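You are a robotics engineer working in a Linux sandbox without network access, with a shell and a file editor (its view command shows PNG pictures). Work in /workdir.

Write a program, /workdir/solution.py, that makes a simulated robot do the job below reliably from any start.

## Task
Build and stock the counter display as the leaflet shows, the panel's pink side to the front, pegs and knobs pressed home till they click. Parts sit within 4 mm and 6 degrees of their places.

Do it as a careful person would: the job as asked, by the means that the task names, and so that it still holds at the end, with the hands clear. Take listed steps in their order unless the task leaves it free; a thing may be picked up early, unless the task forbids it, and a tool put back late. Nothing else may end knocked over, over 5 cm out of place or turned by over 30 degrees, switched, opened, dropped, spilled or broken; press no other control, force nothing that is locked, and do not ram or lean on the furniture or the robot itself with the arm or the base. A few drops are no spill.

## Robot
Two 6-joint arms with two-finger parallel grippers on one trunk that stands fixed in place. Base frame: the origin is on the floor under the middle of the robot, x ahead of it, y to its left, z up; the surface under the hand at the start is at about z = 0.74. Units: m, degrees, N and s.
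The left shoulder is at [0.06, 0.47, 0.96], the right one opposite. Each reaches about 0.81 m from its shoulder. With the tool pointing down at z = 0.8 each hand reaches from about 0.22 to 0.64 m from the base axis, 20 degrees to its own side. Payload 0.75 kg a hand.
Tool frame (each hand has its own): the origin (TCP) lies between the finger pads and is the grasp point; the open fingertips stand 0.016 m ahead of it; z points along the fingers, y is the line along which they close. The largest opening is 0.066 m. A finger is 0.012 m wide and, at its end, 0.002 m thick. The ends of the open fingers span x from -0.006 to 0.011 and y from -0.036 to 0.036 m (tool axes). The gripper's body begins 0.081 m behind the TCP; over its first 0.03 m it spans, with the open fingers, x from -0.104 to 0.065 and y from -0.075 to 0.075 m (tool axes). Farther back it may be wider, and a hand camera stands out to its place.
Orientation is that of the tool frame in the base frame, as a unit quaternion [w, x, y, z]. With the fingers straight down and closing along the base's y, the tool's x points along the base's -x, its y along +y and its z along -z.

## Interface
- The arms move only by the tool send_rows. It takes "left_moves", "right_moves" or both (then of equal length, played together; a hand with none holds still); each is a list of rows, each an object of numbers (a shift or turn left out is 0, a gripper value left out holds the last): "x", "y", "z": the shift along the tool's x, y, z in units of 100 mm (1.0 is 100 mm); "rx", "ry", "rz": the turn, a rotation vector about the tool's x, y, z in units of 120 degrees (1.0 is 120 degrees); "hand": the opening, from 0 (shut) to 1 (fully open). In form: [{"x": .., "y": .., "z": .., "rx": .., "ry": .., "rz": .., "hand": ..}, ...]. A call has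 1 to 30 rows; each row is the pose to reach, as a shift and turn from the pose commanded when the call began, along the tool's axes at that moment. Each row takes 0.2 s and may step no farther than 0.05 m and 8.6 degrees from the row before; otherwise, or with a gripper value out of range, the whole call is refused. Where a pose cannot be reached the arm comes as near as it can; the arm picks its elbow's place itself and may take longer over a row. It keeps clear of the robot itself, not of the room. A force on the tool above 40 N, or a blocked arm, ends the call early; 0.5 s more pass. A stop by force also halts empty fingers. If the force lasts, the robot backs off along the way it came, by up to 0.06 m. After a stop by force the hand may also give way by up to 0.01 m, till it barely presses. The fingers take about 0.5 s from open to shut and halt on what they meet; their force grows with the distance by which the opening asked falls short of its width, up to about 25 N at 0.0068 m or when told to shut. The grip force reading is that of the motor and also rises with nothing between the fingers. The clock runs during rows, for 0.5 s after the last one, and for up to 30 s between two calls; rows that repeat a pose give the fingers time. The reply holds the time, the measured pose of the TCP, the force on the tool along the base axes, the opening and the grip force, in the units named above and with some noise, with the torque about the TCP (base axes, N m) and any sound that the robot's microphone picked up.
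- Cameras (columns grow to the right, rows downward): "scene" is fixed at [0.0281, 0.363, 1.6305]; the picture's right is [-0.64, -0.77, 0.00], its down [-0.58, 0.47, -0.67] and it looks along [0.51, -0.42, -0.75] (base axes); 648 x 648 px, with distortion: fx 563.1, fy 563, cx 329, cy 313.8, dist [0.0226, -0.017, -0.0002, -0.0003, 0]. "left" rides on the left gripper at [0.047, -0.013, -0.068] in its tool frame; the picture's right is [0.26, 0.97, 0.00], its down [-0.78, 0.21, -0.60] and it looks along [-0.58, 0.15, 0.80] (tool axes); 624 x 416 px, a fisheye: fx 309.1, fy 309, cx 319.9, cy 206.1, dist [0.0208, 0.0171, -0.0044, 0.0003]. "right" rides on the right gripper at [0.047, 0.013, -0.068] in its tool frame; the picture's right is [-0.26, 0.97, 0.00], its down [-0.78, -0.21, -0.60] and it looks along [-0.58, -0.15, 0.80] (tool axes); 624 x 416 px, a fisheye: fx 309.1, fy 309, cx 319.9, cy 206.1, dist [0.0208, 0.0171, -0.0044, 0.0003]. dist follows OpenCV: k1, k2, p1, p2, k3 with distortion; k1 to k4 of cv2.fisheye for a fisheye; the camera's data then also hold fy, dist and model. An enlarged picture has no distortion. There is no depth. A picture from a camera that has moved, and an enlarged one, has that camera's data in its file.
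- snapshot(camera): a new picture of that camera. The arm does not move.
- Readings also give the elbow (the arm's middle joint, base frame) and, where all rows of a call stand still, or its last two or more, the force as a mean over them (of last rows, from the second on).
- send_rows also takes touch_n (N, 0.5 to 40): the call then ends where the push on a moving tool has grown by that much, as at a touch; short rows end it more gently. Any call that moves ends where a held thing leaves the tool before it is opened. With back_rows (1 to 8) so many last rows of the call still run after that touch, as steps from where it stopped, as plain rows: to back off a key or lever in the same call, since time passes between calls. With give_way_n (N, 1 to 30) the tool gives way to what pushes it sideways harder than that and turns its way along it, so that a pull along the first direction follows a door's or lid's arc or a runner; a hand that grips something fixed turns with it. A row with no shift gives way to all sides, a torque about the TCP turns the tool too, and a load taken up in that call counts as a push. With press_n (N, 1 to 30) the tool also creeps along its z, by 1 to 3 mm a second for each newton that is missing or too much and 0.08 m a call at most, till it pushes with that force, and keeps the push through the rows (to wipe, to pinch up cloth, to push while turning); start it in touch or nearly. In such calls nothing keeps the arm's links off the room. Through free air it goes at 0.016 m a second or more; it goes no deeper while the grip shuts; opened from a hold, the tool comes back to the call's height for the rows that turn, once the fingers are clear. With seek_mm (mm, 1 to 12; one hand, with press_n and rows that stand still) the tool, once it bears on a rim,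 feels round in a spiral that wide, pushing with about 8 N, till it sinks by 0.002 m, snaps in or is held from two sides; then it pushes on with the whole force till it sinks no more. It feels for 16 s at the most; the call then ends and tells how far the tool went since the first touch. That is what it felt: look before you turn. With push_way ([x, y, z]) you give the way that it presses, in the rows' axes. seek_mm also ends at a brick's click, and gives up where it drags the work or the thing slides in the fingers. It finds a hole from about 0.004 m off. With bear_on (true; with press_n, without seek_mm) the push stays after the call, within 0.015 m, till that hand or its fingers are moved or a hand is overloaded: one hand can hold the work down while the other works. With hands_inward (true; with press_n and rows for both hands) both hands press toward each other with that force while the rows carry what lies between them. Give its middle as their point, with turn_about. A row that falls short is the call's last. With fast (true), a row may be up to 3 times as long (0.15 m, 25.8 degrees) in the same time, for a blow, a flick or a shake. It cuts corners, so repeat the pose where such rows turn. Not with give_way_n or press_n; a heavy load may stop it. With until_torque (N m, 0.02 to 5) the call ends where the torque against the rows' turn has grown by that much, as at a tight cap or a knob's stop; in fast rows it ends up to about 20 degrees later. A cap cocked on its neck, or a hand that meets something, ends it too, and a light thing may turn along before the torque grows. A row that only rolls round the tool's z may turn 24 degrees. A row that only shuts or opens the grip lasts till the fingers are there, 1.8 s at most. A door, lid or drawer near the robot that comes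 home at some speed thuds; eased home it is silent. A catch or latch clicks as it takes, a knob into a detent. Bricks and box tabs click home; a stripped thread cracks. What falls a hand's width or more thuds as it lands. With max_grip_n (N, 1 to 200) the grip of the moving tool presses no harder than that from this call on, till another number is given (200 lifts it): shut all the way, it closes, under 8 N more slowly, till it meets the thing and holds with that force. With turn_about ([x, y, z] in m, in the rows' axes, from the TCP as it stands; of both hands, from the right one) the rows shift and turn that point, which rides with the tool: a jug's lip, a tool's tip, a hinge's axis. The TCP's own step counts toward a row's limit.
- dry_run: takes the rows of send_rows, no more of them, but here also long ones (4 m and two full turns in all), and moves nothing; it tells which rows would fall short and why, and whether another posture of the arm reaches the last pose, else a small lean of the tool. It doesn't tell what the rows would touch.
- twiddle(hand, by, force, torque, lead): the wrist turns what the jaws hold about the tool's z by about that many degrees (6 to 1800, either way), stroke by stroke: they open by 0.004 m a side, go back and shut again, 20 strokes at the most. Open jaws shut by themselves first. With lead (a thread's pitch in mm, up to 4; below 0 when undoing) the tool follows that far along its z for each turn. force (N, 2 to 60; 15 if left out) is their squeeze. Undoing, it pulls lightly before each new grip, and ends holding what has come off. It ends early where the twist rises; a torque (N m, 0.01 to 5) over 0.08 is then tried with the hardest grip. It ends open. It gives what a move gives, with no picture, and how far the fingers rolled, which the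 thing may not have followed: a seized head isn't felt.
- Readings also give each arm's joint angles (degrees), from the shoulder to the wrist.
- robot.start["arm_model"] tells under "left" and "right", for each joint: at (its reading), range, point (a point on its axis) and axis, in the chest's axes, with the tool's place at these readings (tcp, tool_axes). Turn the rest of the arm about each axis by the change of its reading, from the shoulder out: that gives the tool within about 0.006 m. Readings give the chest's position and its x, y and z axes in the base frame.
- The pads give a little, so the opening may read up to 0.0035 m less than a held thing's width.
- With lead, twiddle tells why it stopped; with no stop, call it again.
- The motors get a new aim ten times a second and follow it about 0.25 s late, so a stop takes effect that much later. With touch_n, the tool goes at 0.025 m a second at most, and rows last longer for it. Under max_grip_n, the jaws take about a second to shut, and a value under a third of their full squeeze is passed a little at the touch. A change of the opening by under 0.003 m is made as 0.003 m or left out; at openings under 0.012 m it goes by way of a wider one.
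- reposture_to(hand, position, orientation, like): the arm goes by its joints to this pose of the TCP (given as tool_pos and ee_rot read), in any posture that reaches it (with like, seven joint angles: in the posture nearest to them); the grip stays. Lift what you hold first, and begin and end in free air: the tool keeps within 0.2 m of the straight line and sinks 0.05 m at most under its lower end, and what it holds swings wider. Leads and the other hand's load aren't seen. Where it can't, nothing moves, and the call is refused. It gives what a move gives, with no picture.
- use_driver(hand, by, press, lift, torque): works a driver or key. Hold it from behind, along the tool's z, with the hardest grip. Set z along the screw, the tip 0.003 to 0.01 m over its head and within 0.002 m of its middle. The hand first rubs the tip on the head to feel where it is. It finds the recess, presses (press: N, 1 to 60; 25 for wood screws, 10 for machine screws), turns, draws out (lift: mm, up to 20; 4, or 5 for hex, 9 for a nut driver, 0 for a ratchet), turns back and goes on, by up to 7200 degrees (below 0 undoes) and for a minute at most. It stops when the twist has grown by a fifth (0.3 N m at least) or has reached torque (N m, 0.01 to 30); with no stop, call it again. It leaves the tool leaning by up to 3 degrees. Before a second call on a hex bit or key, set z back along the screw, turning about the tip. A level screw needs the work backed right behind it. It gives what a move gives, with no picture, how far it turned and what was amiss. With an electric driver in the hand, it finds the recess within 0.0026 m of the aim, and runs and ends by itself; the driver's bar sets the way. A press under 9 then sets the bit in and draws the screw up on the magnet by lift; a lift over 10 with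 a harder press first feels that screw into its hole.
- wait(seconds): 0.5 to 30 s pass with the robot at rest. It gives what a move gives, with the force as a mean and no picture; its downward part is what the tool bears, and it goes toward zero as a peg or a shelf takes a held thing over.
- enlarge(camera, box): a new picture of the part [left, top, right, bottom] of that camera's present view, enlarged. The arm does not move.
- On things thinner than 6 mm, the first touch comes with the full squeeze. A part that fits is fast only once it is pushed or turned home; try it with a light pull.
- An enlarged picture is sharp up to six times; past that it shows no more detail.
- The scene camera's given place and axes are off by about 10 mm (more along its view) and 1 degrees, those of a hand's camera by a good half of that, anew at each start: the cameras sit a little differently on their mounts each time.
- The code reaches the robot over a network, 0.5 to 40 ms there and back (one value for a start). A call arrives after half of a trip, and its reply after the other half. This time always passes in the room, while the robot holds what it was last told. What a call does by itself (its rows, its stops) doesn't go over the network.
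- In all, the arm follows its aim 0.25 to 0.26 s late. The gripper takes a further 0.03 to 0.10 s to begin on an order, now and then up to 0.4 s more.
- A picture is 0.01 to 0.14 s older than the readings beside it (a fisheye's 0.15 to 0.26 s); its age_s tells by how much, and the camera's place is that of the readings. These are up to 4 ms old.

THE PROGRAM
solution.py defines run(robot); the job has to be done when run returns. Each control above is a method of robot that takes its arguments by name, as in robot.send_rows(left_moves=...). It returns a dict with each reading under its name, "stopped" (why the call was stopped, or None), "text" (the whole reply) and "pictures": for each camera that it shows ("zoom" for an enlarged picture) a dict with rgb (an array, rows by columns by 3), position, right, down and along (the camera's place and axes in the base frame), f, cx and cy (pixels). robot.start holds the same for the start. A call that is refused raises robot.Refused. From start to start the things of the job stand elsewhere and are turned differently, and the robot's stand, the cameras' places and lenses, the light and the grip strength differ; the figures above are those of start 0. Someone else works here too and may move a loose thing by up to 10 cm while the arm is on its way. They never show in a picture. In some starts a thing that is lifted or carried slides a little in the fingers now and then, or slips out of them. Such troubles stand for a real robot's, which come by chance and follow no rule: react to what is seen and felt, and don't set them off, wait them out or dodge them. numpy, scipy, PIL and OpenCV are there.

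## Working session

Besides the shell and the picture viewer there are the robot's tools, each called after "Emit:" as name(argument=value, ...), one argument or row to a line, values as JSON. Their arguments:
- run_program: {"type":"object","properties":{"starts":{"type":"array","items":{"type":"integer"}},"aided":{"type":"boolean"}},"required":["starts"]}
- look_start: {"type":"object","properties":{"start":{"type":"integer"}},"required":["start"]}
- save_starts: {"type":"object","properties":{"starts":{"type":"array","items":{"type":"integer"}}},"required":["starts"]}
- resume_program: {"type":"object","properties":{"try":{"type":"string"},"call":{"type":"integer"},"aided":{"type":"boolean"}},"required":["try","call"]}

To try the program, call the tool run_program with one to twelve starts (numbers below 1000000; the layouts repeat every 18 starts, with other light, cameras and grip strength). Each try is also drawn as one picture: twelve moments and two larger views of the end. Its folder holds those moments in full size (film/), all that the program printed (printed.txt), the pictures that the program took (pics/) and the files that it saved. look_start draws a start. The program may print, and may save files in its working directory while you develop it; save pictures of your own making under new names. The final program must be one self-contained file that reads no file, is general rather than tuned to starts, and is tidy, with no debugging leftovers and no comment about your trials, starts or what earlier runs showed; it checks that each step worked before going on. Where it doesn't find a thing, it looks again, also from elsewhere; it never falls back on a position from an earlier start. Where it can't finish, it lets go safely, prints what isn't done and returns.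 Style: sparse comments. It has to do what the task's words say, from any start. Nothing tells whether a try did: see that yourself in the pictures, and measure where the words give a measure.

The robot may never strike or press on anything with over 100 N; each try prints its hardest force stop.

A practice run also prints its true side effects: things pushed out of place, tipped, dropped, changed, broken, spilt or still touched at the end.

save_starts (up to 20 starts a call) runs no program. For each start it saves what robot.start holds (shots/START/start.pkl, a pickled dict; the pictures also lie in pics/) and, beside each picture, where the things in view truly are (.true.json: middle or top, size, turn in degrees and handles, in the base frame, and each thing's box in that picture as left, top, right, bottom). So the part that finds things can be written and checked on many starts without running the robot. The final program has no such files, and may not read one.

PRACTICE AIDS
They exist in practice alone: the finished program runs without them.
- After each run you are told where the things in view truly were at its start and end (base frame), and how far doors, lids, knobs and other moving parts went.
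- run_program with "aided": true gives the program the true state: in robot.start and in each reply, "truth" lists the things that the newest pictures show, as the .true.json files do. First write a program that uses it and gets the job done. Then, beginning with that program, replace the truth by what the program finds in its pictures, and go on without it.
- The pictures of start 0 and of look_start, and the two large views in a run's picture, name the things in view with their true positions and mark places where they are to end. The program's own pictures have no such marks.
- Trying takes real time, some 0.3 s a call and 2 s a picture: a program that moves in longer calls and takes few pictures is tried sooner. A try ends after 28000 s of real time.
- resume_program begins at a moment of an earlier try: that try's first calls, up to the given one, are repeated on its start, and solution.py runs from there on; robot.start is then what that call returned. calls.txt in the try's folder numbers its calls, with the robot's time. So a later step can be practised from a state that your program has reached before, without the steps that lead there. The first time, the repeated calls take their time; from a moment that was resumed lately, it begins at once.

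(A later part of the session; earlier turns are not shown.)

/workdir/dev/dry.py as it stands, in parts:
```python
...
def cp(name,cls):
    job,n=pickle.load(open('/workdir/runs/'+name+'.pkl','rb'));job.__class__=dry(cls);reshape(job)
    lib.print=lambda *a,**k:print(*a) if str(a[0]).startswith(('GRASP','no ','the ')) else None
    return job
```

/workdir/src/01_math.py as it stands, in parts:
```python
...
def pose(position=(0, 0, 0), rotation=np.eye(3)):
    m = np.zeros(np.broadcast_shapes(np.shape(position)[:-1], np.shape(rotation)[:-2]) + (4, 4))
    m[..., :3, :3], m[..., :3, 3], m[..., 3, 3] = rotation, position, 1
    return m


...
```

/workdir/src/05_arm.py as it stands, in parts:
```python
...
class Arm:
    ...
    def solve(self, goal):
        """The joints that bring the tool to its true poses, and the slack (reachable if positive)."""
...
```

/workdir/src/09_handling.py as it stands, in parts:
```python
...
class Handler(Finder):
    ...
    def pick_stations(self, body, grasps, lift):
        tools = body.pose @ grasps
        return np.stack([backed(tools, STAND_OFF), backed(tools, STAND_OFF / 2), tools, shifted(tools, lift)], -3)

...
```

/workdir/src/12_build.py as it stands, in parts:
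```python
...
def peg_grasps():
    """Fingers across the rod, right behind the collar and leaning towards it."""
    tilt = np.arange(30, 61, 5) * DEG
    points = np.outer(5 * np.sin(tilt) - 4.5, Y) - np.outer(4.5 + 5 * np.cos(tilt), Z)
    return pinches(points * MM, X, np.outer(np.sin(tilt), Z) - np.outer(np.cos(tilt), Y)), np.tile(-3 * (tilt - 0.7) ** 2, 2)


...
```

```bash
cd /workdir; cat src/10_base.py src/11_mating.py
```

```text
# ---------------------------------------------------------------- bringing the base within reach

WORK = np.array([0.36, -0.01, -90 * DEG])  # where both arms reach all of the display
DRAG, DRAG_RADIUS = 13.0, 0.094  # the table's friction on the base, and its mean lever
LATTICE = np.array([0.015, 0.015, 7.5 * DEG])
TUB_OPENING, KNOB_OPENING = 0.056, 0.042


def round_grasps(depth, tilts):
    """Grasps across an upright round thing, and a bonus for the upright ones."""
    azimuth, tilt = grid(np.arange(0, 180, 12) * DEG, np.array(tilts) * DEG).T
    grasps = pinches(-depth * Z, heading(azimuth + np.pi / 2), leaning(azimuth, tilt))
    return grasps, np.tile(-0.8 * tilt ** 2, 2)


def base_handles():
    """Pinches on the walls of the wells and sockets: a tool pose in the base's frame, the wall's thickness, a toll."""
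    walls = [((u, WELL_V, -7.5), Y, 31, (-36, -20, 0, 20, 36), 0) for u in (-37.5, 37.5)]
    walls += [((u, -68.5, -7.5), X, 13, (-36, -20, 0, 20, 36), 0) for u in WELLS[::2]]
    walls += [((u, SOCKET_V, -4.5), Y, 15.3, (-18, 18), 4) for u in (-157.4, 157.4)]
    for point, along, width, tilts, toll in walls:
        for tilt in np.array(tilts) * DEG:
            for grasp in pinches((np.array([point]) - along * point[2] * np.sin(tilt) * (0.5 if toll else 1)) * MM,
                                 np.cross(along, Z), along * np.sin(tilt) - Z * np.cos(tilt)):
                yield grasp, width * MM, toll + 3 * (1 - np.cos(tilt))


def base_pose(state):
    return pose(state * [1, 1, 0] + (TABLE + BASE_HEIGHT * MM) * Z, spin(2, state[..., 2]))


def state_of(place):
    return np.r_[place[:2, 3], bearing(place[:3, 0])]


def drag_wrench(move, lever):
    """The force and the torque at a handle, `lever` away from the middle, for a move (x, y, yaw) of the base."""
    scale = DRAG / norm(move * [1, 1, DRAG_RADIUS])[..., None]
    force = scale * move * [1, 1, 0]
    return force, scale * move * [0, 0, DRAG_RADIUS ** 2] - np.cross(lever * [1, 1, 0], force)


@contextlib.contextmanager
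def hidden(bodies):
    """Leaves the bodies out of what is known of the room for a while."""
    for body in bodies:
        body.known = False
    try:
        yield
    finally:
        for body in bodies:
            body.known = True


class Dragger(Handler):
    """Clears the way, and slides and turns the base to where it can be built on."""

    def base_state(self):
        return state_of(self.base.pose)

    def mounted(self):
        return [body for body in self.things if body.parent is self.base]

    def base_lattice(self):
        """The cells, states and room of the free places for the base; the first is where it stands."""
        cells = grid(np.arange(-26, 12), np.arange(-16, 17), np.arange(48))
        cells = cells[np.argsort(cells.any(1), kind="stable")]
        states = self.base_state() + cells * LATTICE
        inside = (abs(states[:, :2] - (0.5, -0.05)) < (0.2, 0.16)).all(1) | (abs(cells[:, :2]) < 2).all(1)
        cells, states = cells[inside], states[inside]
        rim = np.array([(u, v, -30) for u, v in grid(np.linspace(-165, 165, 23), np.linspace(-75, 75, 11))
                        if abs(u) == 165 or abs(v) == 75]) * MM
        flat = grid(MAP_X, MAP_Y, [TABLE + 0.004])[:, None]
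        chart = self.gaps(flat, 0.0, [self.base, *self.tubs, *self.knobs, *self.mounted()], floor=-1).reshape(len(MAP_X), -1)
        room = []
        for some in np.array_split(states, 40):
            at = ((apply(base_pose(some), rim)[..., :2] - (MAP_X[0], MAP_Y[0])) / CELL).astype(np.float32)
            room += list(cv2.remap(chart.astype(np.float32), at[..., 1], at[..., 0], cv2.INTER_LINEAR).min(1))
        free = np.array(room) > min(0.012, room[0] - 0.002)
        return cells[free], states[free], np.array(room)[free]

    def base_way(self, pinch_torque):
        """The cheapest chain of strokes (arm, grasp, wall, states) that brings the base to its place."""
        cells, states, room = self.base_lattice()
        moves = np.array([m for m in grid(*[(-1, 0, 1)] * 3) if m.any()])
        lengths = norm(moves * [1, 1, 0.8]).astype(np.float32)
        index = np.full((60, 60, 48), len(cells))
        index[tuple(cells.T)] = np.arange(len(cells))
        after = np.array([index[tuple(((cells + m) % index.shape).T)] for m in moves])
        options, tolls, torques = [], [], []
        others = [body for body in self.things + self.fixtures if body not in self.mounted()]
        for arm, (grasp, wall, toll) in itertools.product(self.arms, base_handles()):
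            hand = arm.hand_beads(wall + 0.013)
            near = apply(self.base.pose @ np.array([grasp, backed(grasp, STAND_OFF)]), hand[:, :3])
            if arm.load or self.gaps(near, hand[:, 3], others, floor=-1).min() < 0.008:
                continue
            tools = base_pose(states) @ grasp
            fits = (arm.solve(tools)[1] > 0.1) & (apply(tools, arm.palm[-8:, :3])[..., 0].min(1) > PLATFORM_X + 0.01)
            fits[fits] = arm.solve(backed(tools[fits], STAND_OFF))[1] > 0.04
            if fits.any():
                lever = spin(2, states[0, 2] + np.arange(48) * LATTICE[2]) @ grasp[:3, 3]
                torque = abs(drag_wrench(moves[:, None] * LATTICE, lever)[1][..., 2])
                options.append((arm, grasp, wall))
                torques.append(np.where(torque < pinch_torque, 2 * torque, np.inf))
                tolls.append(np.where(fits, 1 + 0.02 / np.clip(room, 0.003, 0.05) + toll, np.inf))
        if not options:
            return None
        tolls, torques = np.array(tolls, np.float32), np.array(torques, np.float32)
        away = norm(np.column_stack([states[:, :2] - WORK[:2], wrap(states[:, 2] - WORK[2])]) / LATTICE)
        barred = np.column_stack([np.where(np.isinf(tolls), tolls, 0), np.full(len(options), np.inf, np.float32)])
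        left = barred + np.r_[np.where(away < 1.8, 8 * away, np.inf), 0].astype(np.float32)
        for _ in range(150):
            before = left.copy()
            for m, length in enumerate(lengths):
                onward = length * (tolls + torques[:, m, cells[:, 2]]) + left[:, after[m]]
                np.minimum(left[:, :-1], onward, out=left[:, :-1])
            np.minimum(left, left.min(0) + barred + 18, out=left)
            if (before == left).all():
                break
        strokes, node = [], 0
        while np.isfinite(left[:, node].min()):
            k = left[:, node].argmin()
            way = [states[node]]
            while True:
                onward = lengths * (tolls[k, node] + torques[k, :, cells[node, 2]]) + left[k, after[:, node]]
                if onward.min() > left[k, node] + 1e-3:
                    break
                way.append(way[-1] + moves[onward.argmin()] * LATTICE)
                node = after[onward.argmin(), node]
            if away[node] < 1.8 and left[:, node].min() > 8 * away[node] - 1e-3:
                goal = np.r_[WORK[:2], way[-1][2] + wrap(WORK[2] - way[-1][2])]
                return strokes + [(*options[k], np.array(way[:max(1, len(way) - 1)] + [goal]))]
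            strokes.append((*options[k], np.array(way)))

    def take_round(self, body, targets, hover=0.04 * Z):
        """Picks up a tub or a knob so that it can be given one of the target poses."""
        tub = body in self.tubs
        opening = TUB_OPENING if tub else KNOB_OPENING
        grasps, bonus = round_grasps(0.018 if tub else 0.004, np.arange(-50, 51, 10))
        grasps = inv(body.pose) @ pose(body.position) @ grasps
        arm, grasp, _ = self.choose(body, grasps, bonus, opening, 0.045 * Z, targets, hover)
        self.approach(arm, body, grasp, opening, level(3, 0) if tub else variances(np.array([2, 2, 2]), 0), 0.04)
        self.clasp(arm, body, grasp, 0.041 if tub else 0.027)
        self.lift(arm, 0.045)
        return arm

    def set_aside(self, body, swept):
        """Moves a loose part to a free place away from the base's way."""
        places = grid(np.arange(0.26, 0.47, 0.02), np.arange(-0.54, 0.39, 0.02), [TABLE + 0.004])
        places = places[(self.gaps(places[:, None], 0.0, [body], most=0.07, floor=-1) > 0.06) & (swept(places) > 0.07)]
        before_pegs = np.array([apply(peg.pose, -0.13 * Z) for peg in self.pegs])
        places = places[np.argsort(norm(places - body.position) + 0.3 * (cdist(places, before_pegs).min(1) < 0.07))[:60:5]]
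        places[:, 2] = body.position[2]
        targets = np.array([pose(place, spin(2, yaw) @ body.pose[:3, :3])
                            for place in places for yaw in np.arange(-60, 61, 30) * DEG])
        arm = self.take_round(body, targets)
        way = norm(targets[:, :3, 3] - body.position)
        self.set_down(arm, self.best_target(arm, targets, 0.04 * Z, -2 * way))

    def choose_with_room(self, part, grasps, bonus, opening, lift, *rest):
        """Chooses a grasp, and first moves loose parts aside if they leave none."""
        with contextlib.suppress(Trouble):
            return self.choose(part, grasps, bonus, opening, lift, *rest)
        loose = [body for body in self.tubs + self.knobs if body.known and not body.parent and body is not part]
        with hidden(loose):
            arm, grasp, _ = self.choose(part, grasps, bonus, opening, lift, *rest)
        centres, radii = arm.beads(arm.solve(self.pick_stations(part, grasp, lift))[0], opening)

        def swept(points):
            return np.min([cdist(points + 0.02 * Z, station) - radii for station in centres], (0, 2))

        for body in loose:
            if swept(body.position[None] - 0.03 * Z)[0] < 0.035:
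                self.set_aside(body, swept)
        return self.choose(part, grasps, bonus, opening, lift, *rest)

    def stroke(self, arm, grasp, wall, states):
        """Pinches a wall of the base and leads the base through the states, as long as it follows."""
        self.approach(arm, self.base, grasp, wall + 0.013, level(2, 1))
        self.clasp(arm, self.base, grasp, wall + 0.002)
        self.base.attach(None)
        arm.load, aimed = None, states[0]
        states[1:-1] = (states[:-2] + 2 * states[1:-1] + states[2:]) / 4
        for leg in np.array_split(states[1:], int(np.ceil((len(states) - 1) / 3))) + [states[-1:]] * 2:
            now = self.base_state()
            now[2] = aimed[2] + wrap(now[2] - aimed[2])
            slid = state_of(inv(base_pose(now)) @ arm.tool.pose @ inv(grasp))
            if abs(slid[2]) > 14 * DEG or arm.width < 0.6 * wall or norm((now - states[-1]) / LATTICE) < 0.4:
                break
            held, way = standing(*slid[:2], 0, slid[2]) @ grasp, np.vstack([now, leg])
            way = np.array([np.interp(np.arange(0, len(leg) + 0.1, 0.5), range(len(way)), column) for column in way.T]).T
            places, aimed = base_pose(way[1:]), leg[-1]
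            wrench = np.hstack(drag_wrench(np.diff(way, axis=0), (places @ held - places)[:, :3, 3])) - [0, 0, 1.5, 0, 0, 0]
            went = self.follow(arm, arm.solve(places @ held)[0], wrench)
            place = base_pose(state_of(arm.tool.pose @ inv(held)))
            self.base.put(place, level(2.5, 7, 0.3, 0.5), about=pose(apply(place @ grasp, TIP)))
            seen = self.sight(arm.camera, self.base)
            print("LEG", went, seen, np.round((self.base_state() - aimed)[:2] / MM), round(wrap(self.base_state() - aimed)[2] / DEG, 1), np.round(slid / [MM, MM, DEG], 1), arm.width, arm.force)
            if not (went and seen):
                break
        self.relax(arm)
        self.release(arm)
        self.base.loosen(level(2, 2))
        if not self.sight(arm.camera, self.base):
            raise Lost(self.base)

    def base_placed(self, leniency=1):
        miss = self.base_state() - WORK
        return norm(miss[:2]) < 0.013 * leniency and abs(wrap(miss[2])) < 4 * DEG * leniency

    def bring_base(self):
        for _ in range(14):
            if self.base_placed():
                return
            strokes = self.base_way(0.4) or self.base_way(0.9)
            if not strokes:
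                break
            places = base_pose(np.vstack([stroke[-1] for stroke in strokes]))

            def swept(points):
                return self.base.shape.distance(apply(inv(places), points)).min(0)

            for body in self.tubs + self.knobs:
                if not body.parent and swept(body.position[None] - 0.01 * Z)[0] < 0.045:
                    self.set_aside(body, swept)
            self.stroke(*strokes[0])
        raise Trouble("the base is not within reach")

# ---------------------------------------------------------------- putting one part into another

class Fit:
    """How a part goes home, in mm: its pose there and the way in, both in the first host's frame; the travel
    from the first touch to home, and how much of it shows that the part has entered; the part's leading points."""

    def __init__(self, part, hosts, seat, way, depth, bite, *points, rolls=(0,), spare=0.0):
        self.part, self.hosts, self.way = part, hosts, way
        self.seat = pose(seat[:3, 3] * MM, seat[:3, :3])
        self.depth, self.bite, self.points = depth * MM, bite * MM, np.array(points) * MM
        self.rolls = pose(rotation=spin(2, np.array(rolls) * DEG))  # the turns about its own axis that make no odds
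        self.spare = spare  # how far short of home it may be let go, to slide the rest by itself

    def frame(self):
        return self.hosts[0].pose

    @property
    def forward(self):
        return self.frame()[:3, :3] @ self.way

    @property
    def home(self):
        return self.frame() @ self.seat

    def place(self, gap):
        """The part's pose in the room, `gap` short of the first touch."""
        return shifted(self.home, -(self.depth + gap) * self.forward)

    def tool(self, gap):
        return self.place(gap) @ inv(self.part.local)

    def span(self, gap):
        """The poses at which the part may be let go, and the shift from there to `gap` short of the first touch."""
        return self.place(self.spare - self.depth) @ self.rolls, (self.spare - self.depth - gap) * self.forward

    def mouths(self):
        return apply(self.place(0), self.points)

    def gaps(self):
        return (self.mouths() - apply(self.part.pose, self.points)) @ self.forward

    def aside(self):
        return apply(self.part.pose, self.points) - self.mouths() + np.outer(self.gaps(), self.forward)

    def short(self):
        """How far the part still is from home."""
        return self.gaps().max() + self.depth


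class Grooves(Fit):
    """A fit between two posts, in the axes of the base, from the middle between the posts' tops."""

    def frame(self):
        first, second, base = (host.pose for host in self.hosts)
        along = second[:3, 3] - first[:3, 3]
        return frame((first + second)[:3, 3] / 2, base[:3, 2], np.cross(base[:3, 2], along))


class Fitter(Dragger):
    """Guides a held part home under the eyes of both hands."""

    def holder(self, part):
        return next((arm for arm in self.arms if arm.load is part), None)

    def fetch(self, fit, grasps, bonus, opening, thickness, lift, gap, doubt, radius=None):
        """Takes a part up in a way that suits its place, unless it is in a hand already."""
        part, arm = fit.part, self.holder(fit.part)
        if not arm:
            arm, grasp, _ = self.choose_with_room(part, grasps, bonus, opening, lift * Z, *fit.span(gap))
            self.approach(arm, part, grasp, opening, doubt, radius)
            self.clasp(arm, part, grasp, thickness)
            self.lift(arm, lift)
        return arm

    def shake(self, arm, shift, twist):
        """Allows for the load having moved in the fingers."""
        self.check_hold(arm)
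        arm.load.loosen(variances(np.array([1, 0.3, 1]) * shift, np.array([0.6, 1, 0.4]) * twist), arm.tool.pose @ pose(TIP))

    def spot(self, shot, body, doubts, about=None):
        """Fits a body to a shot, with more doubt each time that it isn't there. False if the shot belies it."""
        before = self.belief.save()
        for doubt in doubts:
            body.loosen(doubt, about)
            found = self.study(shot, body, 0.55)
            if found is None or found[0] >= 0.55:
                return True
            self.belief.restore(before)
        return False

    def find_in_hand(self, arm, shots):
        """Measures how the load sits in the fingers, in which it may have slid or swung."""
        part, tool, before = arm.load, arm.tool.pose, self.belief.save()
        down = -Z + tool[2, 1] * tool[:3, 1]
        best = (0.0, before)
        for slid, shift, twist in [(0, 1.5, 2), (0, 4, 10)] + [(slid, 5, 6) for slid in np.arange(0.01, 0.06, 0.01)]:
            part.local = inv(tool) @ shifted(part.pose, slid * down)
            if part.shape.distance(apply(inv(part.local), TIP[None] - 0.008 * Z))[0] < 0.012:
                self.shake(arm, shift, twist)
                good, share = self.review(part, shots, 0.45)
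                if share > 0.5 and good * share > 1.04 * best[0]:
                    best = (good * share, self.belief.save())
            self.belief.restore(before)
        self.belief.restore(best[1])
        return best[0] > 0

    def regard(self, arm, fit):
        """Finds the hosts and the load again in whole pictures. Returns whether the load was seen."""
        shot = self.shoot(self.other(arm).camera)
        if not self.spot(shot, self.base, (level(3, 1), level(20, 6))):
            raise Lost(self.base)
        for host in fit.hosts:
            host is self.base or self.study(shot, host)
        seen = self.find_in_hand(arm, [shot, self.shoot(arm.camera)])
        self.report(fit, "regarded")
        return seen

    def present(self, arm, fit, gap, rate, near=0.12, far=0.22):
        """Holds the load before its place, and brings the other hand's camera to where it sees both."""
        other = self.other(arm)
        fit.seat[:3, :3] = (inv(fit.frame()) @ self.best_target(arm, *fit.span(gap)))[:3, :3]
        self.make_way(arm, fit.tool(gap))
        self.travel(arm, fit.tool(gap))
        self.check_hold(arm)
        arm.way_out = fit.tool(gap)
        end = fit.tool(fit.spare - fit.depth)
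        ahead = arm.solve(np.array([fit.tool(0), end, backed(end, STAND_OFF)]))[0]
        points = np.vstack([fit.mouths(), apply(fit.part.pose, fit.points)])
        for _ in range(2):
            self.travel(other, self.vantage(other, points, rate, near, far, ahead=ahead))
            if self.regard(arm, fit):
                return
            rate = functools.partial(lambda old, ways: old(ways) + RNG.normal(size=len(ways)), rate)
        raise Trouble(f"the {fit.part.name} is not to be seen in the hand")

    def compare(self, arm, fit, radius=0.03, both=False):
        """Measures the load against its hosts in enlarged pictures of its leading points."""
        cameras = [self.other(arm).camera] + [arm.camera] * both
        for camera, point in itertools.product(cameras, fit.points):
            gap = np.clip(fit.gaps().mean(), 0, 0.04)
            shot = self.shoot(camera, apply(fit.place(gap / 2), point), radius + gap / 2)
            seen = [self.study(shot, body, 0.45) for body in (*fit.hosts, fit.part)]
            if camera is cameras[0] and any(found and found[0] < 0.3 for found in seen):
                if not self.regard(arm, fit):
                    raise Trouble(f"the {fit.part.name} is not to be seen in the hand")
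                break
        self.report(fit, "seen")

    def report(self, fit, words):
        print("  >", words, fit.part.name, "aside", fmt(fit.aside() / MM), "gaps", fmt(fit.gaps() / MM), "sd", fmt(np.sqrt(np.diag(fit.part.doubt(fit.hosts[0], fit.points[0]))) / MM, 2), "tilt", fmt(offset(fit.place(0), fit.part.pose)[3:] / DEG))

    def enter(self, arm, fit, tolerance, both):
        """Leads the load into the mouth of its place, and tries again where it lands on the rim."""
        for attempt in range(10):
            if fit.gaps().min() < 0.008:
                self.line(arm, shifted(arm.tool.pose, (fit.gaps().min() - 0.012) * fit.forward), 0.008)
            elif fit.gaps().min() > 0.016:
                self.line(arm, fit.tool(0.013), 0.008)
            self.ease(arm, fit.tool(0.006))
            self.shake(arm, 0.2, 0.3)
            self.compare(arm, fit, both=both)
            if norm(fit.aside()).max() > 0.008 or fit.gaps().min() < 0.001:
                continue
            for gap in (0.0035, 0.002, 0.003, 0.002):
                self.ease(arm, fit.tool(gap))
                self.report(fit, "eased")
                if norm(fit.aside()).max() < tolerance:
                    break
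            self.ease(arm, fit.tool(-min(fit.bite + 0.003, fit.depth)), 0.0015, learn=0)
            self.report(fit, "pecked")
            self.shake(arm, 0.7, 0.7)
            self.compare(arm, fit)
            if fit.gaps().max() < -fit.bite and norm(fit.aside()).max() < 0.004:
                return
        raise Trouble(f"the {fit.part.name} does not go in")

    def drive(self, arm, fit, forces, close=1.0 * MM):
        """Slides an entered load home, and pushes harder each time that it stays short."""
        while fit.short() > fit.spare + 0.03:
            before = fit.short()
            self.line(arm, fit.tool(max(before - 0.045, fit.spare + 0.02) - fit.depth), 0.006)
            self.shake(arm, 0.7, 0.7)
            self.compare(arm, fit, 0.06)
            if fit.short() > before - 0.005:
                break
        spares = np.arange(0, fit.spare + 1e-6, 0.002)
        joints = arm.solve(np.array([fit.tool(spare - fit.depth) for spare in spares]))[0]
        spare = spares[np.argmax(np.r_[self.clearance(arm, joints[:-1], 0.02, alone=True) > 0.005, True])] if fit.spare else 0
        for force in forces:
            self.ease(arm, fit.tool(spare - fit.depth - 0.001), 0.003, force * fit.forward, 0)
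            self.report(fit, "pushed")
            self.shake(arm, 0.7, 0.7)
            self.compare(arm, fit, 0.05)
            if fit.short() < spare + close:
                return
        raise Trouble(f"the {fit.part.name} does not go home")

    def seated(self, fit, doubt, arms, leeway=2.5 * MM):
        """Whether one of the hands' cameras sees a part at its place; if so, it is noted there."""
        for arm in arms:
            fit.part.put(fit.home, doubt, self.base)
            fit.part.loosen(variances(2 * Z, 0), pose(fit.part.position, alignment(Z, fit.forward)))
            shot = self.shoot(arm.camera, fit.part.position, max(0.045, 1.3 * fit.part.shape.radius()))
            seen = [self.study(shot, body) for body in (*fit.hosts, fit.part)][-1]
            print("  > left", fit.part.name, seen, twist(offset(fit.home, fit.part.pose)))
            if seen and seen[0] > 0.55 and abs(fit.short()) < leeway:
                fit.part.put(fit.home, doubt, self.base)
                return True
        return False

    def leave(self, arm, fit, doubt, opening=None):
        """Lets go of a part at its place, and checks that it stays there."""
        arm.way_out = None
        self.relax(arm)
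        self.release(arm, opening=opening)
        if not self.seated(fit, doubt, [self.other(arm), arm]):
            raise Lost(fit.part)
```

```bash
cd /workdir; cat src/12_build.py; cat dev/lib.py dev/harness.py dev/dry.py dev/t6.py dev/t7.py solution.py
```

```text
# ---------------------------------------------------------------- building the display

SLOT_DEPTH, SLOT_SWING = 0.014, 0.8 * DEG / MM
TRIES = 6


def post_grasps():
    """Grasps from either side of a post, and a bonus for low ones across the plain faces."""
    height, tilt = grid(np.arange(-150, -9, 20), np.arange(-70, 71, 10) * DEG).T
    grasps, bonus = [], []
    for closing, along, lead, toll in ((Y, X, 3, 0), (X, Y, 7, 0.3)):
        ways = np.outer(np.sin(tilt), along) - np.outer(np.cos(tilt), Z)
        points = 3.85 * X + np.outer(height, Z) + np.outer(lead * np.sign(tilt), along)
        grasps.append(pinches(points * MM, closing, ways))
        bonus.append(np.tile(-4 * MM * height - toll, 2))
    return np.concatenate(grasps), np.concatenate(bonus)


def sheet_grasps(places, depth):
    """Pinches on a sheet's top edge. Where the sheet is too far away, the fingers lean across it and it swings
    in line with them as it leaves its rack. Gives the grasps before and after that, and their bonus."""
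    u, tilt, swing = grid(places, np.arange(-44, 45, 4) * DEG, np.arange(0, 46, 1.5) * DEG).T
    ways = np.outer(np.sin(tilt), X) - np.outer(np.cos(tilt), Z)
    tips = (np.outer(u, X) - depth * Z) * MM
    held = pinches(tips, Y, ways)
    wedge = 5 * np.cos(swing) + (depth / np.cos(tilt) + 5 * abs(np.tan(tilt))) * np.sin(swing)
    closings = np.outer(np.cos(swing), Y) - np.sin(swing)[:, None] * ways
    taken = pinches(tips + (wedge[:, None] / 2 * closings - 2.5 * Y) * MM, closings,
                    np.cos(swing)[:, None] * ways + np.outer(np.sin(swing), Y))
    return taken, held, np.tile(-15 * swing - tilt ** 2 - 0.02 * abs(u), 2)


def peg_grasps():
    """Fingers across the rod, right behind the collar and leaning towards it."""
    tilt = np.arange(30, 61, 5) * DEG
    points = np.outer(5 * np.sin(tilt) - 4.5, Y) - np.outer(4.5 + 5 * np.cos(tilt), Z)
    return pinches(points * MM, X, np.outer(np.sin(tilt), Z) - np.outer(np.cos(tilt), Y)), np.tile(-3 * (tilt - 0.7) ** 2, 2)


def card_grasps():
    """Pinches on a card's faces, beside its hole."""
    side, tilt = grid((-1, 1), np.arange(-10, 56, 5) * DEG).T
    ways = -np.outer(side * np.sin(tilt), X) - np.outer(np.cos(tilt), Z)
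    return pinches((np.outer(side, 16 * X) + 3 * Z) * MM, Y, ways), np.tile(-tilt ** 2, 2)


def from_height(height, toward=np.zeros(3)):
    """Rates the directions to a camera by their rise, and by how they agree with another one."""
    return lambda ways: ways @ toward - 6 * (ways[:, 2] - height) ** 2


class Builder(Fitter):
    """The steps of the leaflet."""

    def stand_post(self, post, side):
        seat = pose((side * (SOCKET_U + TENON_X), SOCKET_V, POST_HEIGHT), spin(2, np.pi * (side > 0)))
        fit = Fit(post, [self.base], seat, -Z, TENON_LENGTH, 3.5, (TENON_X, 0, -POST_HEIGHT - TENON_LENGTH))
        arm = self.fetch(fit, *post_grasps(), 0.038, 0.023, 0.07, 0.054, level(2, 4, 0.5, 0.5))
        self.present(arm, fit, 0.05, from_height(0.5))
        self.enter(arm, fit, 0.8 * MM, True)
        self.drive(arm, fit, (1, 4, 8))
        self.leave(arm, fit, variances(0.2, 0.15))

    def draw_out(self, arm, foot, most):
        """Pulls a sheet up and along its slot. As the slot lets it lean further, the wrist draws its top back, so
        that it is nearly in line with the fingers when it comes free. The outstretched elbow stays as it is."""
        start, name = arm.tool.pose, arm.load.name
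        swings = pose(TIP) @ pose(rotation=spin(0, np.arange(-30, 30, 0.1) * DEG)) @ pose(-TIP)
        along = -0.9 * (start[:3, 2] @ foot[:3, 0]) * foot[:3, 0]
        upright, height, lean = start, 0.0, 0.0
        for _ in range(30):
            rise = (apply(arm.tool.pose, TIP) - apply(upright, TIP))[2]
            if rise > 2.3 * SLOT_DEPTH:
                return
            height = min(height + (0.002 if rise < 1.3 * SLOT_DEPTH else 0.006), rise + 0.028)
            lean = np.clip(SLOT_SWING * (rise - 0.004), lean, most)
            upright = foot @ turn(lean * X) @ inv(foot) @ start
            q = arm.solve(shifted(upright @ swings, rise * Z + (rise + 0.002) * along))[0]
            q = q[abs(q[:, 2] - arm.joints[2]).argmin()]
            way = np.sign(q - arm.joints) * (abs(q - arm.joints) > HARDLY)
            q[2], way[1:3] = arm.joints[2], (-1, -0.55)
            pull = 1.0 + 450 * (height - rise)
            self.send(arm, [arm.rest(q) + way * arm.play(q) + arm.give(q, pull * Z)])
            print("  > pull", round(pull, 1), round(lean / DEG, 1), fmt((apply(arm.tool.pose, TIP) - apply(start, TIP)) / MM), arm.width, fmt(arm.force, 0), self.peek(name))
            self.check_hold(arm)
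        self.line(arm, start, 0.006)
        self.release(arm)
        raise Trouble(f"the {name} did not come up")

    def peek(self, name):
        return ""

    def take_sheet(self, sheet, height, fit):
        """Tips a sheet towards the robot if it leans away, pinches it and draws it out of its rack."""
        taken, held, bonus = sheet_grasps((-20, -10, 0, 10, 20), 11.5)
        top, opening = pose(height * MM * Z), 0.05
        rest, most = (3 * DEG, 11 * DEG) if sheet is self.panel else (1 * DEG, 0)
        for _ in range(3):
            foot = standing(*apply(sheet.pose, -top[:3, 3]), bearing(sheet.pose[:3, 0]))
            lean = min(offset(foot, sheet.pose)[3] + 0.008 / top[2, 3], rest)
            near, goal = (foot @ turn(angle * X) @ top for angle in (lean, rest))
            arm, grasp, k = self.choose_with_room(sheet, inv(sheet.pose) @ near @ taken, bonus, opening,
                                                  0.03 * Z - 0.2 * top[2, 3] * foot[:3, 1], *fit.span(0.04), held)
            self.approach(arm, sheet, grasp, opening, level(2, 0.5, 0.3, 0.5), None, 1.3 * MM)
            self.clasp(arm, sheet, grasp, 0.005, 0.025)
            if norm((goal - near)[:3, 3]) < 0.004:
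                break
            self.line(arm, shifted(arm.tool.pose, (goal - near)[:3, 3]), 0.006)
            self.release(arm)
            sheet.put(goal, variances(np.array([2, 1, 1]), np.array([3, 0.2, 0.5])), about=foot)
            if not self.sight(arm.camera, sheet):
                raise Lost(sheet)
        else:
            raise Trouble(f"the {sheet.name} leans away")
        self.draw_out(arm, foot, most)
        self.lift(arm, 0.025)
        sheet.local = inv(held[k])
        self.shake(arm, 2, 3)
        self.report(fit, "taken")
        return arm

    def slide_sheet(self, sheet, bottom, height):
        seat = pose((0, 0, bottom + height - POST_HEIGHT))
        fit = Grooves(sheet, [*self.posts, self.base], seat, -Z, POST_HEIGHT - bottom, 4.5,
                      (-136, 0, -height), (136, 0, -height), spare=0.012)
        arm = self.holder(sheet) or self.take_sheet(sheet, height, fit)
        fit.spare *= 2.5
        self.present(arm, fit, 0.026, from_height(0.35, -self.base.pose[:3, 1]), 0.2, 0.3)
        self.enter(arm, fit, 1.0 * MM, False)
        self.drive(arm, fit, (1, 3, 6), 2 * MM)
        self.leave(arm, fit, variances(0.4, 0.2), 0.02)

    def plant_peg(self, peg, u):
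        fit = Fit(peg, [self.panel], frame((u, -2.5, -HOLE_DROP), Y, Z), Y, STUB, 2.5, (0, 0, STUB), rolls=range(-60, 61, 15))
        arm = self.fetch(fit, *peg_grasps(), 0.028, 0.0095, 0.03, 0.02, variances(1.5, np.array([1, 2, 0])), 0.04)
        self.present(arm, fit, 0.02, from_height(0.25, self.base.pose[:3, :3] @ (-2, -2, 0)))
        self.enter(arm, fit, 0.6 * MM, True)
        self.drive(arm, fit, (3, 6, 9, 12, 15))
        self.leave(arm, fit, variances(0.2, 0.5))

    def hang_card(self, card, peg, u):
        seat = pose((u, -2.5 - CARD_OUT, -HOLE_DROP))
        fit = Fit(card, [self.panel, peg], seat, Y, 53 - CARD_OUT, 9, (0, 0, 0))
        arm = self.fetch(fit, *card_grasps(), 0.026, 0.002, 0.035, 0.02, level(1.5, 2, 2, 0.5), 0.05)
        self.present(arm, fit, 0.02, from_height(0.25, self.base.pose[:3, :3] @ (-1.5, -2.5, 0)))
        self.enter(arm, fit, 0.9 * MM, False)
        fit.seat[2, 3] -= 2.5 * MM
        self.drive(arm, fit, (0, 0, 1), 2.5 * MM)
        self.leave(arm, fit, variances(1, 3), 0.016)

    def place_tub(self, tub, u):
        fit = Fit(tub, [self.base], pose((u, WELL_V, TUB_HEIGHT - WELL_DEPTH)), -Z, WELL_DEPTH, 4, (0, 0, -TUB_HEIGHT),
                  rolls=range(0, 360, 20))
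        arm = self.holder(tub) or self.take_round(tub, *fit.span(0.03))
        self.present(arm, fit, 0.02, from_height(0.5, -self.base.pose[:3, 1]), 0.14, 0.28)
        self.enter(arm, fit, 0.9 * MM, False)
        self.drive(arm, fit, (1, 3), 1.5 * MM)
        self.leave(arm, fit, variances(0.7, 0.5))

    def recover(self, trouble):
        for arm in self.arms:
            if arm.load:
                self.check_hold(arm)
            if arm.load and arm.way_out is not None:
                self.line(arm, arm.way_out, 0.006)
            arm.way_out = None
        if isinstance(trouble, Lost):
            self.search(trouble.body)
        elif not self.base_placed(1.3):
            for arm in self.arms:
                self.park(arm)
            self.bring_base()

    def persist(self, step, *parts):
        """Does a step, and sets things right and tries again where it goes wrong."""
        trouble = None
        for _ in range(TRIES):
            try:
                if trouble:
                    self.recover(trouble)
                return step(*parts)
            except Trouble as new:
                trouble = new
                print(trouble)
        raise trouble
import glob,pickle,sys,time,json
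sys.path.insert(0,'/workdir')
for _f in sorted(glob.glob('/workdir/src/*.py')): exec(compile(open(_f).read(),_f,'exec'))
np.set_printoptions(precision=4,suppress=True,linewidth=170)
from mont import mont
def campose(p):
    u,_,v=np.linalg.svd(np.column_stack([p['right'],p['down'],p['along']]));return pose(p['position'],u@v)
def overlay(view,sights,sc=1):
    im=cv2.resize((np.clip(view.rgb,0,1)[...,::-1]*255).astype(np.uint8),None,fx=sc,fy=sc,interpolation=cv2.INTER_CUBIC)
    for s in sights:
        g=getattr(s,'good',np.ones(len(s.pixels)))
        for u,k in zip(s.pixels,g):
            x,y=np.round((u+.5)*sc-.5).astype(int)
            if 0<=x<im.shape[1]-1 and 0<=y<im.shape[0]-1: im[y:y+1+(sc>1),x:x+1+(sc>1)]=(0,255,0) if k>.4 else (0,0,255)
    return im
def refine(builder,p0,sd,groups,iters=8,reach=(6,4,3,3,2,2,2,2),verbose=True):
    """groups: dict(place,spread,shots=[(view,pre,arg,hidden)]); builder(p,arg)->list of (shape,local pose)"""
    names=list(p0);p=np.array([p0[k] for k in names],float);pi=p.copy();n=len(p);sd=np.array([sd.get(k,sd['*']) for k in names])
    for g in groups: g.setdefault('tw',np.zeros(6))
    for it in range(iters):
        rc=reach[min(it,len(reach)-1)];cache={}
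        def built(arg):
            if arg not in cache: cache[arg]=[builder(dict(zip(names,p+(1e-3*np.eye(n)[k] if k>=0 else 0))),arg) for k in range(-1,n)]
            return cache[arg]
        N=n+6*len(groups);H=np.zeros((N,N));b=np.zeros(N);H[:n,:n]=np.diag(1/sd**2);b[:n]=(pi-p)/sd**2;rs=[]
        for gi,g in enumerate(groups):
            sl=np.r_[np.arange(n),n+6*gi+np.arange(6)];Pi=np.linalg.inv(g['spread']);H[np.ix_(sl[n:],sl[n:])]+=Pi;b[sl[n:]]-=Pi@g['tw'];g['sights']=[];g['res']=[]
            for view,pre,arg,hidden in g['shots']:
                B=built(arg);ss=[]
                for j,(sh,loc) in enumerate(B[0]):
                    place=pre@g['place']@nudge(g['tw'])@loc
                    def hid(pts):
                        h=hidden(pts)
                        for k,(s2,l2) in enumerate(B[0]):
                            if k!=j:
                                I=inv(pre@g['place']@nudge(g['tw'])@l2)
                                for so in s2.solids: h|=so.blocks(apply(I,pts),I[:3,3])
                        return h
                    s=Sight(view,sh,place,hid)
                    if len(s.pixels)<8: continue
                    f,c=s.measure(rc);eye=inv(place)[:3,3];base=s.marks[:,0];Jp=np.zeros((len(f),n))
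                    for k in range(n):
                        s2,l2=B[k+1][j];m=s2.outline(eye)[0]
                        if len(m)!=len(sh.outline(eye)[0]): continue
                        d=(apply(inv(loc)@l2,m[s.index,0])-base)/1e-3
                        if abs(d).max()>.02: continue
                        Jp[:,k]=(s.across[:,:3]*d).sum(1)
                    A=np.column_stack([Jp,s.across@adjoint(inv(loc))])
                    _,gr,cn=np.unique(s.groups,return_inverse=True,return_counts=True)
                    w=c/(1+(f/(rc*.4))**2)**1.5/(.35**2*(1+cn[gr]/4))
                    H[np.ix_(sl,sl)]+=A.T@(A*w[:,None]);b[sl]+=A.T@(w*f);s.good=np.minimum(2*c,1)*(abs(f)<1);ss.append(s);rs.append(f[c>.4]);g['res'].append(f[c>.4])
                g['sights'].append(ss)
        d=np.linalg.solve(H,b);p+=d[:n]
        for gi,g in enumerate(groups): g['tw']=g['tw']+d[n+6*gi:n+6*gi+6];g['H']=H[n+6*gi:n+6*gi+6,n+6*gi:n+6*gi+6]
        r=np.concatenate(rs)
        if verbose: print(it,'med|r| %.3f in1 %.2f'%(np.median(abs(r)),(abs(r)<1).mean()),len(r))
    C=np.linalg.inv(H)
    print(' '.join('%s=%.2f(%.2f)'%(k,v,np.sqrt(C[i,i])) for i,(k,v) in enumerate(zip(names,p))))
    return dict(zip(names,p))
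nothing=lambda pts:np.zeros(len(pts),bool)
def qpose(r,side): q=r[side+'_ee_rot'];return pose(r[side+'_tool_pos'],Rotation.from_quat([q[1],q[2],q[3],q[0]]).as_matrix())
def gain_of(ps):
    c=[]
    for p in ps:
        v=View(p);g=np.stack(np.meshgrid(np.arange(.3,.7,.01),np.arange(-.5,.4,.01),[.74]),-1).reshape(-1,3)
        u=v.project(apply(inv(campose(p)),g));u=u[v.shows(u)].astype(int);k=v.rgb[u[:,1],u[:,0]];k=k[(k[:,1]>k[:,0]*1.05)&(k[:,1]>.2)];c.append(k/k[:,1:2])
    return TABLE_COLOUR/np.median(np.concatenate(c),0)
def rectify(view,place,us,vs,sc,step=10,gam=1,lab=1):
    """place: plane frame in camera; picture of the plane (u right, v up), mm"""
    U,V=np.meshgrid(np.arange(us[0],us[1],1/sc),np.arange(vs[1],vs[0],-1/sc))
    px=view.project(apply(place,np.stack([U,V,0*U],-1)*MM)).astype(np.float32)
    im=(255*np.clip(cv2.remap(view.rgb,px[...,0],px[...,1],cv2.INTER_CUBIC),0,1)[...,::-1]**gam).astype(np.uint8).copy();g=im.copy()
    for u in range(-(-us[0]//step)*step,us[1],step):
        x=int((u-us[0])*sc);cv2.line(g,(x,0),(x,9999),(255,255,0) if u else (0,0,255),1)
        if u%(step*lab)==0: cv2.putText(im,str(u),(x+1,10),0,.35,(0,255,255));cv2.putText(g,str(u),(x+1,10),0,.35,(0,255,255))
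    for v in range(-(-vs[0]//step)*step,vs[1],step):
        y=int((vs[1]-v)*sc);cv2.line(g,(0,y),(9999,y),(255,255,0) if v else (0,0,255),1)
        if v%(step*lab)==0: cv2.putText(im,str(v),(1,y-1),0,.35,(0,255,255));cv2.putText(g,str(v),(1,y-1),0,.35,(0,255,255))
    return cv2.addWeighted(im,.7,g,.3,0)
from lib import *
import lib,os,traceback
from log import Logged
def fmt(v,k=1): return '['+' '.join('%.*f'%(k,x) for x in np.ravel(v))+']'
def twist(t): return fmt(t[:3]/MM)+fmt(t[3:]/DEG)
lib.fmt=fmt;lib.twist=twist
def dev(cls):
    class Dev(cls):
        quiet=False
        def identify(s,*a,**k):
            s.quiet=True
            try: return cls.identify(s,*a,**k)
            finally: s.quiet=False
        def send(s,arm,commands,hand=None,**o):
            import inspect
            q0,c0=arm.joints,arm.refine(arm.joints,arm.command);r=cls.send(s,arm,commands,hand,**o)
            with open('moves.pkl','ab') as f: pickle.dump((s.robot.n+s.robot.before,arm.side,[x.function for x in inspect.stack(0)[1:4]],q0,c0,np.array(commands),arm.joints,arm.weight(arm.joints),r,arm.load and arm.load.name,arm.drift,arm.stick),f)
            return r
        def study(s,shot,body,least=.5):
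            if s.quiet: return cls.study(s,shot,body,least)
            before=inv(shot.camera.pose)@body.pose;got=[];old=lib.match
            def spy(*a):
                r=old(*a);got.append(r);return r
            lib.match=spy
            try: r=cls.study(s,shot,body,least)
            finally: lib.match=old
            n=s.robot.n+s.robot.before;os.makedirs('ov',exist_ok=True)
            if not hasattr(shot,'im'): shot.im=(np.clip(shot.view.rgb,0,1)[...,::-1]**.8*255).astype(np.uint8).copy();shot.name='ov/%04d_%03d_%s.jpg'%(n,len(os.listdir('ov')),shot.camera.name[0])
            if got and got[0]:
                sg=got[0][5];k=shot.view.focal[0]/sg.view.focal[0]
                for u,g in zip((sg.pixels+.5)*k-.5,sg.good):
                    cv2.circle(shot.im,(int(round(u[0])),int(round(u[1]))),1,(0,255,0) if g>.4 else (0,0,255),-1)
                s.robot.note('   see',shot.name[3:-4],body.name,'%.2f %d'%r,twist(got[0][4]))
            else: s.robot.note('   see',shot.name[3:-4],body.name,'out of sight')
            cv2.imwrite(shot.name,shot.im,[cv2.IMWRITE_JPEG_QUALITY,92]);return r
    return Dev
def checkpoint(job,name):
    r=job.robot;job.robot=None;c=job.__class__;job.__class__=Finder
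    for k,v in job.lenses.items():
        v.rgb=v.hsv=v.likeness=v.colour=None
    with open(name+'.pkl','wb') as f: pickle.dump((job,r.n+r.before),f)
    job.robot=r;job.__class__=c;print('CHECKPOINT',name,r.n+r.before);r.note('CHECKPOINT',name,r.n+r.before)
def reshape(job):
    fresh={'base':base_shape,'panel':panel_shape,'header':header_shape,'post':post_shape,'peg':peg_shape,'knob':knob_shape}
    for b in job.things:
        kind=b.name.split()[-1]
        b.shape=fresh[kind]() if kind in fresh else (card_shape if kind=='card' else tub_shape)(b.name.split()[0]);b.beads=b.shape.beads()
    for a in job.arms:
        a.palm=palm_beads(a.sign)
        for k,v in (('stick',np.zeros(6)),('way_out',None),('opening',.04),('held_width',a.width)):
            if not hasattr(a,k): setattr(a,k,v)
    for b,n in zip(job.fixtures,('sheet rack','post rack','card rack','peg rack','knob rack')):
        if b.name=='rack': b.name=n
        if b.name=='peg rack': b.shape=rack_shape(84,13,12)
    if job.panel.parent is None and job.panel.position[0]>.7 and abs(job.panel.pose[0,2]+.03)>.03:
        h=job.header.pose;job.panel.put(standing(*apply(h,(0,.053,0))[:2],h[2,3]-.05,bearing(h[:3,0]))@turn(2*DEG*X)@pose(.132*Z),level(1,.3,.5,.5),job.header);job.panel.attach(None)
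    if hasattr(job,'prepare'): job.prepare()
def begin(robot,cls,resume=None):
    robot=Logged(robot);lib.print=robot.note;cls=dev(cls)
    if resume is None: return cls(robot)
    job,n=pickle.load(open('/workdir/runs/'+resume+'.pkl','rb'));job.__class__=cls;job.robot=robot;robot.before=n;robot.n=0
    reshape(job);return job
def where(job,bodies=None):
    print(' '.join('%s%s'%(b.name[:5],np.round(b.position,3).tolist()) for b in bodies or job.things).replace(', ',','))
def gather(job,arm,target,dirs,radii,bodies,out,near=.11,far=.2):
    for d in dirs:
        d=unit(d)
        try: job.watch(arm,[target],lambda ways:8*ways@d,near,far)
        except Trouble as e: print(e);continue
        for r in radii:
            p=job.picture(arm.camera,None if r is None else target,r)
            out.append((p,job.gains[arm.side],[inv(arm.camera.pose)@b.pose for b in bodies],arm.camera.pose))
    return out

def which(robot,names):
    """the checkpoint whose joints are those of this start"""
    def far(n):
        job=pickle.load(open('/workdir/runs/'+n+'.pkl','rb'))[0]
        return sum(abs(np.delete(robot.start[a.side+'_joint angles'],2)*DEG*a.mirror-a.joints).sum() for a in job.arms)
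    return min(names,key=far)
def steps(job,todo):
    for name,f,*a in todo:
        job.robot.note('STEP',name,'t=%s'%job.robot.last.get('t'))
        try: job.persist(f,*a)
        except Exception:
            job.robot.note(traceback.format_exc());print('FAILED',name,traceback.format_exc().splitlines()[-1]);return False
        checkpoint(job,name)
    return True
lib.TRIES=2
def peeking(w):
    def tr(name):
        p=w.robot.snapshot(camera='scene');return str([[v for k,v in t.items() if k in('centre','yaw','tilt','foot_top_z')] for t in p.get('truth',[]) if name in t['name']])
    w.__class__.peek=lambda s,name:tr(name)
from d9 import *
from harness import fmt,twist,reshape,where
import traceback,lib
def dry(cls):
    class Dry(cls):
        rows=0;calls=0;pics=0;worst=9
        def send(s,arm,commands,hand=None,**o):
            s.calls+=1;s.rows+=len(commands)
            if hand is not None: arm.width=hand if hand>0 else getattr(s,'_thick',.01)
            return True
        def follow(s,arm,path,*a,**k):
            cls.follow(s,arm,path,*a,**k);arm.drift*=0;arm.joints=np.array(path[-1]);arm.command=arm.flange(arm.rest(arm.joints));return True
        def ease(s,arm,goal,*a,**k): arm.joints=arm.solve(goal)[0];s.calls+=1;return True
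        def resume(s,arm): arm.calls=0
        def settle(s,arm,goal,*a,**k): arm.joints=arm.solve(goal)[0];return True
        def shoot(s,camera,target=None,radius=None): s.pics+=1;return Shot(None,camera,s.arms)
        def study(s,shot,body,least=.5): return .9,100
        def clasp(s,arm,body,grasp,thickness,*a,**k): s._thick=thickness;return cls.clasp(s,arm,body,grasp,thickness,*a,**k)
    return Dry
def dry_world(k,cls):
    w=world(k,dry(cls));reshape(w);lib.print=lambda *a,**k:None
    for a in w.arms: a.joints=a.solve(aim((0.27,0.45*a.sign,1.07),0,5*DEG))[0]
    return w
def cp(name,cls):
    job,n=pickle.load(open('/workdir/runs/'+name+'.pkl','rb'));job.__class__=dry(cls);reshape(job)
    lib.print=lambda *a,**k:print(*a) if str(a[0]).startswith(('GRASP','no ','the ')) else None
    return job
from dry import *
for n in ("051_start7/panel",):
    w=cp(n,Builder);w.draw_out=lambda *a:None
    def go(f,*a):
        t0=time.time()
        try: f(*a);print('ok',round(time.time()-t0,1),[np.round(a.joints/DEG).tolist() for a in w.arms])
        except Trouble as e: print('TROUBLE',e)
    for p,u in zip(w.pegs,HOLES): go(w.plant_peg,p,u)
    for c,p,u in zip(w.cards,w.pegs,HOLES): go(w.hang_card,c,p,u)
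    go(w.slide_sheet,w.header,132,50)
    for t,u in zip(w.tubs,WELLS): go(w.place_tub,t,u)
from dry import *
w=cp('051_start7/panel',Builder);a=w.right;peg=w.pegs[0]
print(peg.pose.round(3),w.panel.pose.round(3),[np.round(x.joints/DEG) for x in w.arms])
g,b=peg_grasps()
fit = Fit(peg, [w.panel], frame((-96, -2.5, -HOLE_DROP), Y, Z), Y, STUB, 2.5, (0, 0, STUB), rolls=range(-90, 91, 15))
t,h=fit.span(.02)
st=w.place_stations(t[:,None]@g,h);q,s=a.solve(st)
room=w.clearance(a,q.reshape(-1,6),.028,None,[peg],True).reshape(s.shape)
np.set_printoptions(linewidth=200,suppress=True)
print((s.min(-1)*100).round().astype(int));print((room.min(-1)*1000).round().astype(int))
q,s=a.solve(w.pick_stations(peg,g,.03*Z));print(s.min(-1).round(2));print((w.clearance(a,q.reshape(-1,6),.028,None,[peg],True).reshape(s.shape).min(-1)*1000).round())
import sys; sys.path.insert(0,'/workdir/dev')
from harness import *
def run(robot):
    w=begin(robot,Builder,which(robot,['051_start7/panel','042_start16/panel']));peeking(w)
    lib.TRIES=1;steps(w,[('peg%d'%k,w.plant_peg,w.pegs[k],HOLES[k]) for k in range(4)])
```

```bash
cd /workdir; cat > dev/t7.py <<'E'
from dry import *
w=cp('051_start7/panel',Builder);a=w.right
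g,b=peg_grasps()
np.set_printoptions(linewidth=200,suppress=True)
for peg in w.pegs:
    print(peg.pose.round(3)[:3].tolist())
    q,s=a.solve(w.pick_stations(peg,g,.03*Z))
    for k in range(0,len(g),2): print(k,(q[k,2]/DEG).round(),(q[k,0]/DEG).round(),s[k].round(2))
E
cd dev; python3 t7.py; ls ../v | tail -5; ls ../runs | tail -5
```

```text
[[0.042, 0.021, 0.999, 0.489], [0.999, -0.001, -0.042, -0.47], [-0.0, 1.0, -0.021, 0.761]]
0 [  0.  24. 127.  62.   2. -65.] [ -0.  14. 131.  11.   7. -14.] [-0.05 -0.1  -0.13 -0.05]
2 [  -0.   25.  133.  174.   18. -178.] [  -0.   15.  139.  172.   15. -176.] [-0.13 -0.15 -0.16 -0.12]
4 [  -0.   28.  138.  176.   37. -179.] [  -1.   19.  146.  175.   36. -179.] [-0.18 -0.19 -0.19 -0.18]
6 [  -1.   34.  141.  176.   56. -180.] [  -1.   28.  150.  176.   58. -180.] [-0.19 -0.2  -0.2  -0.2 ]
8 [ -0.  24. 132. 171.  11.   6.] [ -0.  14. 137. 163.   7.  13.] [-0.05 -0.06 -0.11 -0.07]
10 [ -0.  27. 137. 175.  30.   1.] [ -1.  17. 144. 174.  27.   2.] [-0.16 -0.17 -0.18 -0.16]
12 [ -1.  33. 140. 176.  48.   0.] [ -1.  25. 149. 176.  49.   0.] [-0.19 -0.19 -0.19 -0.19]
[[0.019, 0.008, 1.0, 0.488], [1.0, -0.0, -0.019, -0.422], [0.0, 1.0, -0.008, 0.761]]
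0 [  -8.   24.  127.   94.    6. -102.] [ -9.  14. 131.  45.   8. -54.] [-0.04 -0.07 -0.07 -0.04]
2 [  -9.   25.  133.  160.   20. -169.] [ -10.   15.  140.  153.   17. -163.] [0.12 0.05 0.01 0.09]
4 [ -10.   29.  138.  166.   38. -176.] [ -12.   20.  146.  163.   37. -175.] [-0.09 -0.11 -0.11 -0.07]
6 [ -11.   35.  140.  167.   57. -179.] [ -13.   29.  149.  165.   59. -180.] [-0.17 -0.17 -0.17 -0.14]
8 [ -9.  25. 132. 152.  13.  19.] [-10.  15. 137. 135.  10.  34.] [ 0.    0.03  0.06 -0.02]
10 [-10.  28. 137. 164.  31.   5.] [-11.  18. 144. 161.  29.   8.] [0.07 0.04 0.02 0.08]
12 [-11.  33. 140. 167.  50.   1.] [-13.  26. 149. 165.  51.   1.] [ 0.01 -0.01 -0.03 -0.  ]
[[0.034, 0.016, 0.999, 0.488], [0.999, -0.001, -0.034, -0.377], [0.0, 1.0, -0.016, 0.76]]
0 [-16.  25. 124.  72.  10. -89.] [-17.  16. 128.  50.  13. -67.] [0.05 0.02 0.   0.05]
2 [ -18.   26.  130.  138.   20. -156.] [ -20.   16.  136.  126.   18. -146.] [0.14 0.16 0.17 0.11]
4 [ -20.   29.  135.  151.   36. -171.] [ -22.   21.  142.  146.   36. -168.] [ 0.03  0.   -0.01  0.08]
6 [ -21.   35.  137.  154.   54. -177.] [ -25.   28.  146.  151.   56. -177.] [-0.13 -0.13 -0.12 -0.07]
8 [-17.  26. 129. 123.  14.  39.] [-19.  16. 134. 103.  13.  58.] [0.06 0.06 0.07 0.04]
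10 [-19.  28. 134. 148.  30.  13.] [-22.  19. 141. 141.  28.  17.] [0.32 0.33 0.31 0.27]
12 [-21.  33. 137. 153.  47.   5.] [-25.  26. 145. 150.  48.   5.] [0.27 0.23 0.2  0.25]
[[0.068, 0.024, 0.997, 0.489], [0.998, -0.002, -0.068, -0.331], [0.0, 1.0, -0.024, 0.76]]
0 [-24.  27. 120.  61.  16. -85.] [-25.  18. 124.  48.  19. -74.] [0.16 0.13 0.1  0.15]
2 [ -26.   28.  126.  114.   21. -140.] [ -29.   19.  131.  102.   21. -130.] [0.2  0.2  0.2  0.17]
4 [ -29.   31.  130.  133.   35. -162.] [ -32.   22.  137.  127.   35. -159.] [0.2  0.16 0.14 0.26]
6 [ -31.   36.  132.  140.   51. -172.] [ -36.   29.  140.  135.   52. -172.] [-0.03 -0.03 -0.03  0.04]
8 [-26.  27. 124.  97.  17.  57.] [-28.  18. 129.  81.  18.  71.] [0.15 0.13 0.13 0.13]
10 [-28.  30. 129. 128.  29.  24.] [-31.  21. 135. 120.  29.  29.] [0.33 0.33 0.33 0.28]
12 [-31.  34. 132. 138.  44.  11.] [-35.  27. 139. 132.  45.  12.] [0.53 0.52 0.48 0.54]
a.png
b.png
c.png
z.png
047_start7
048_start7
049_start7
050_start7
051_start7
```

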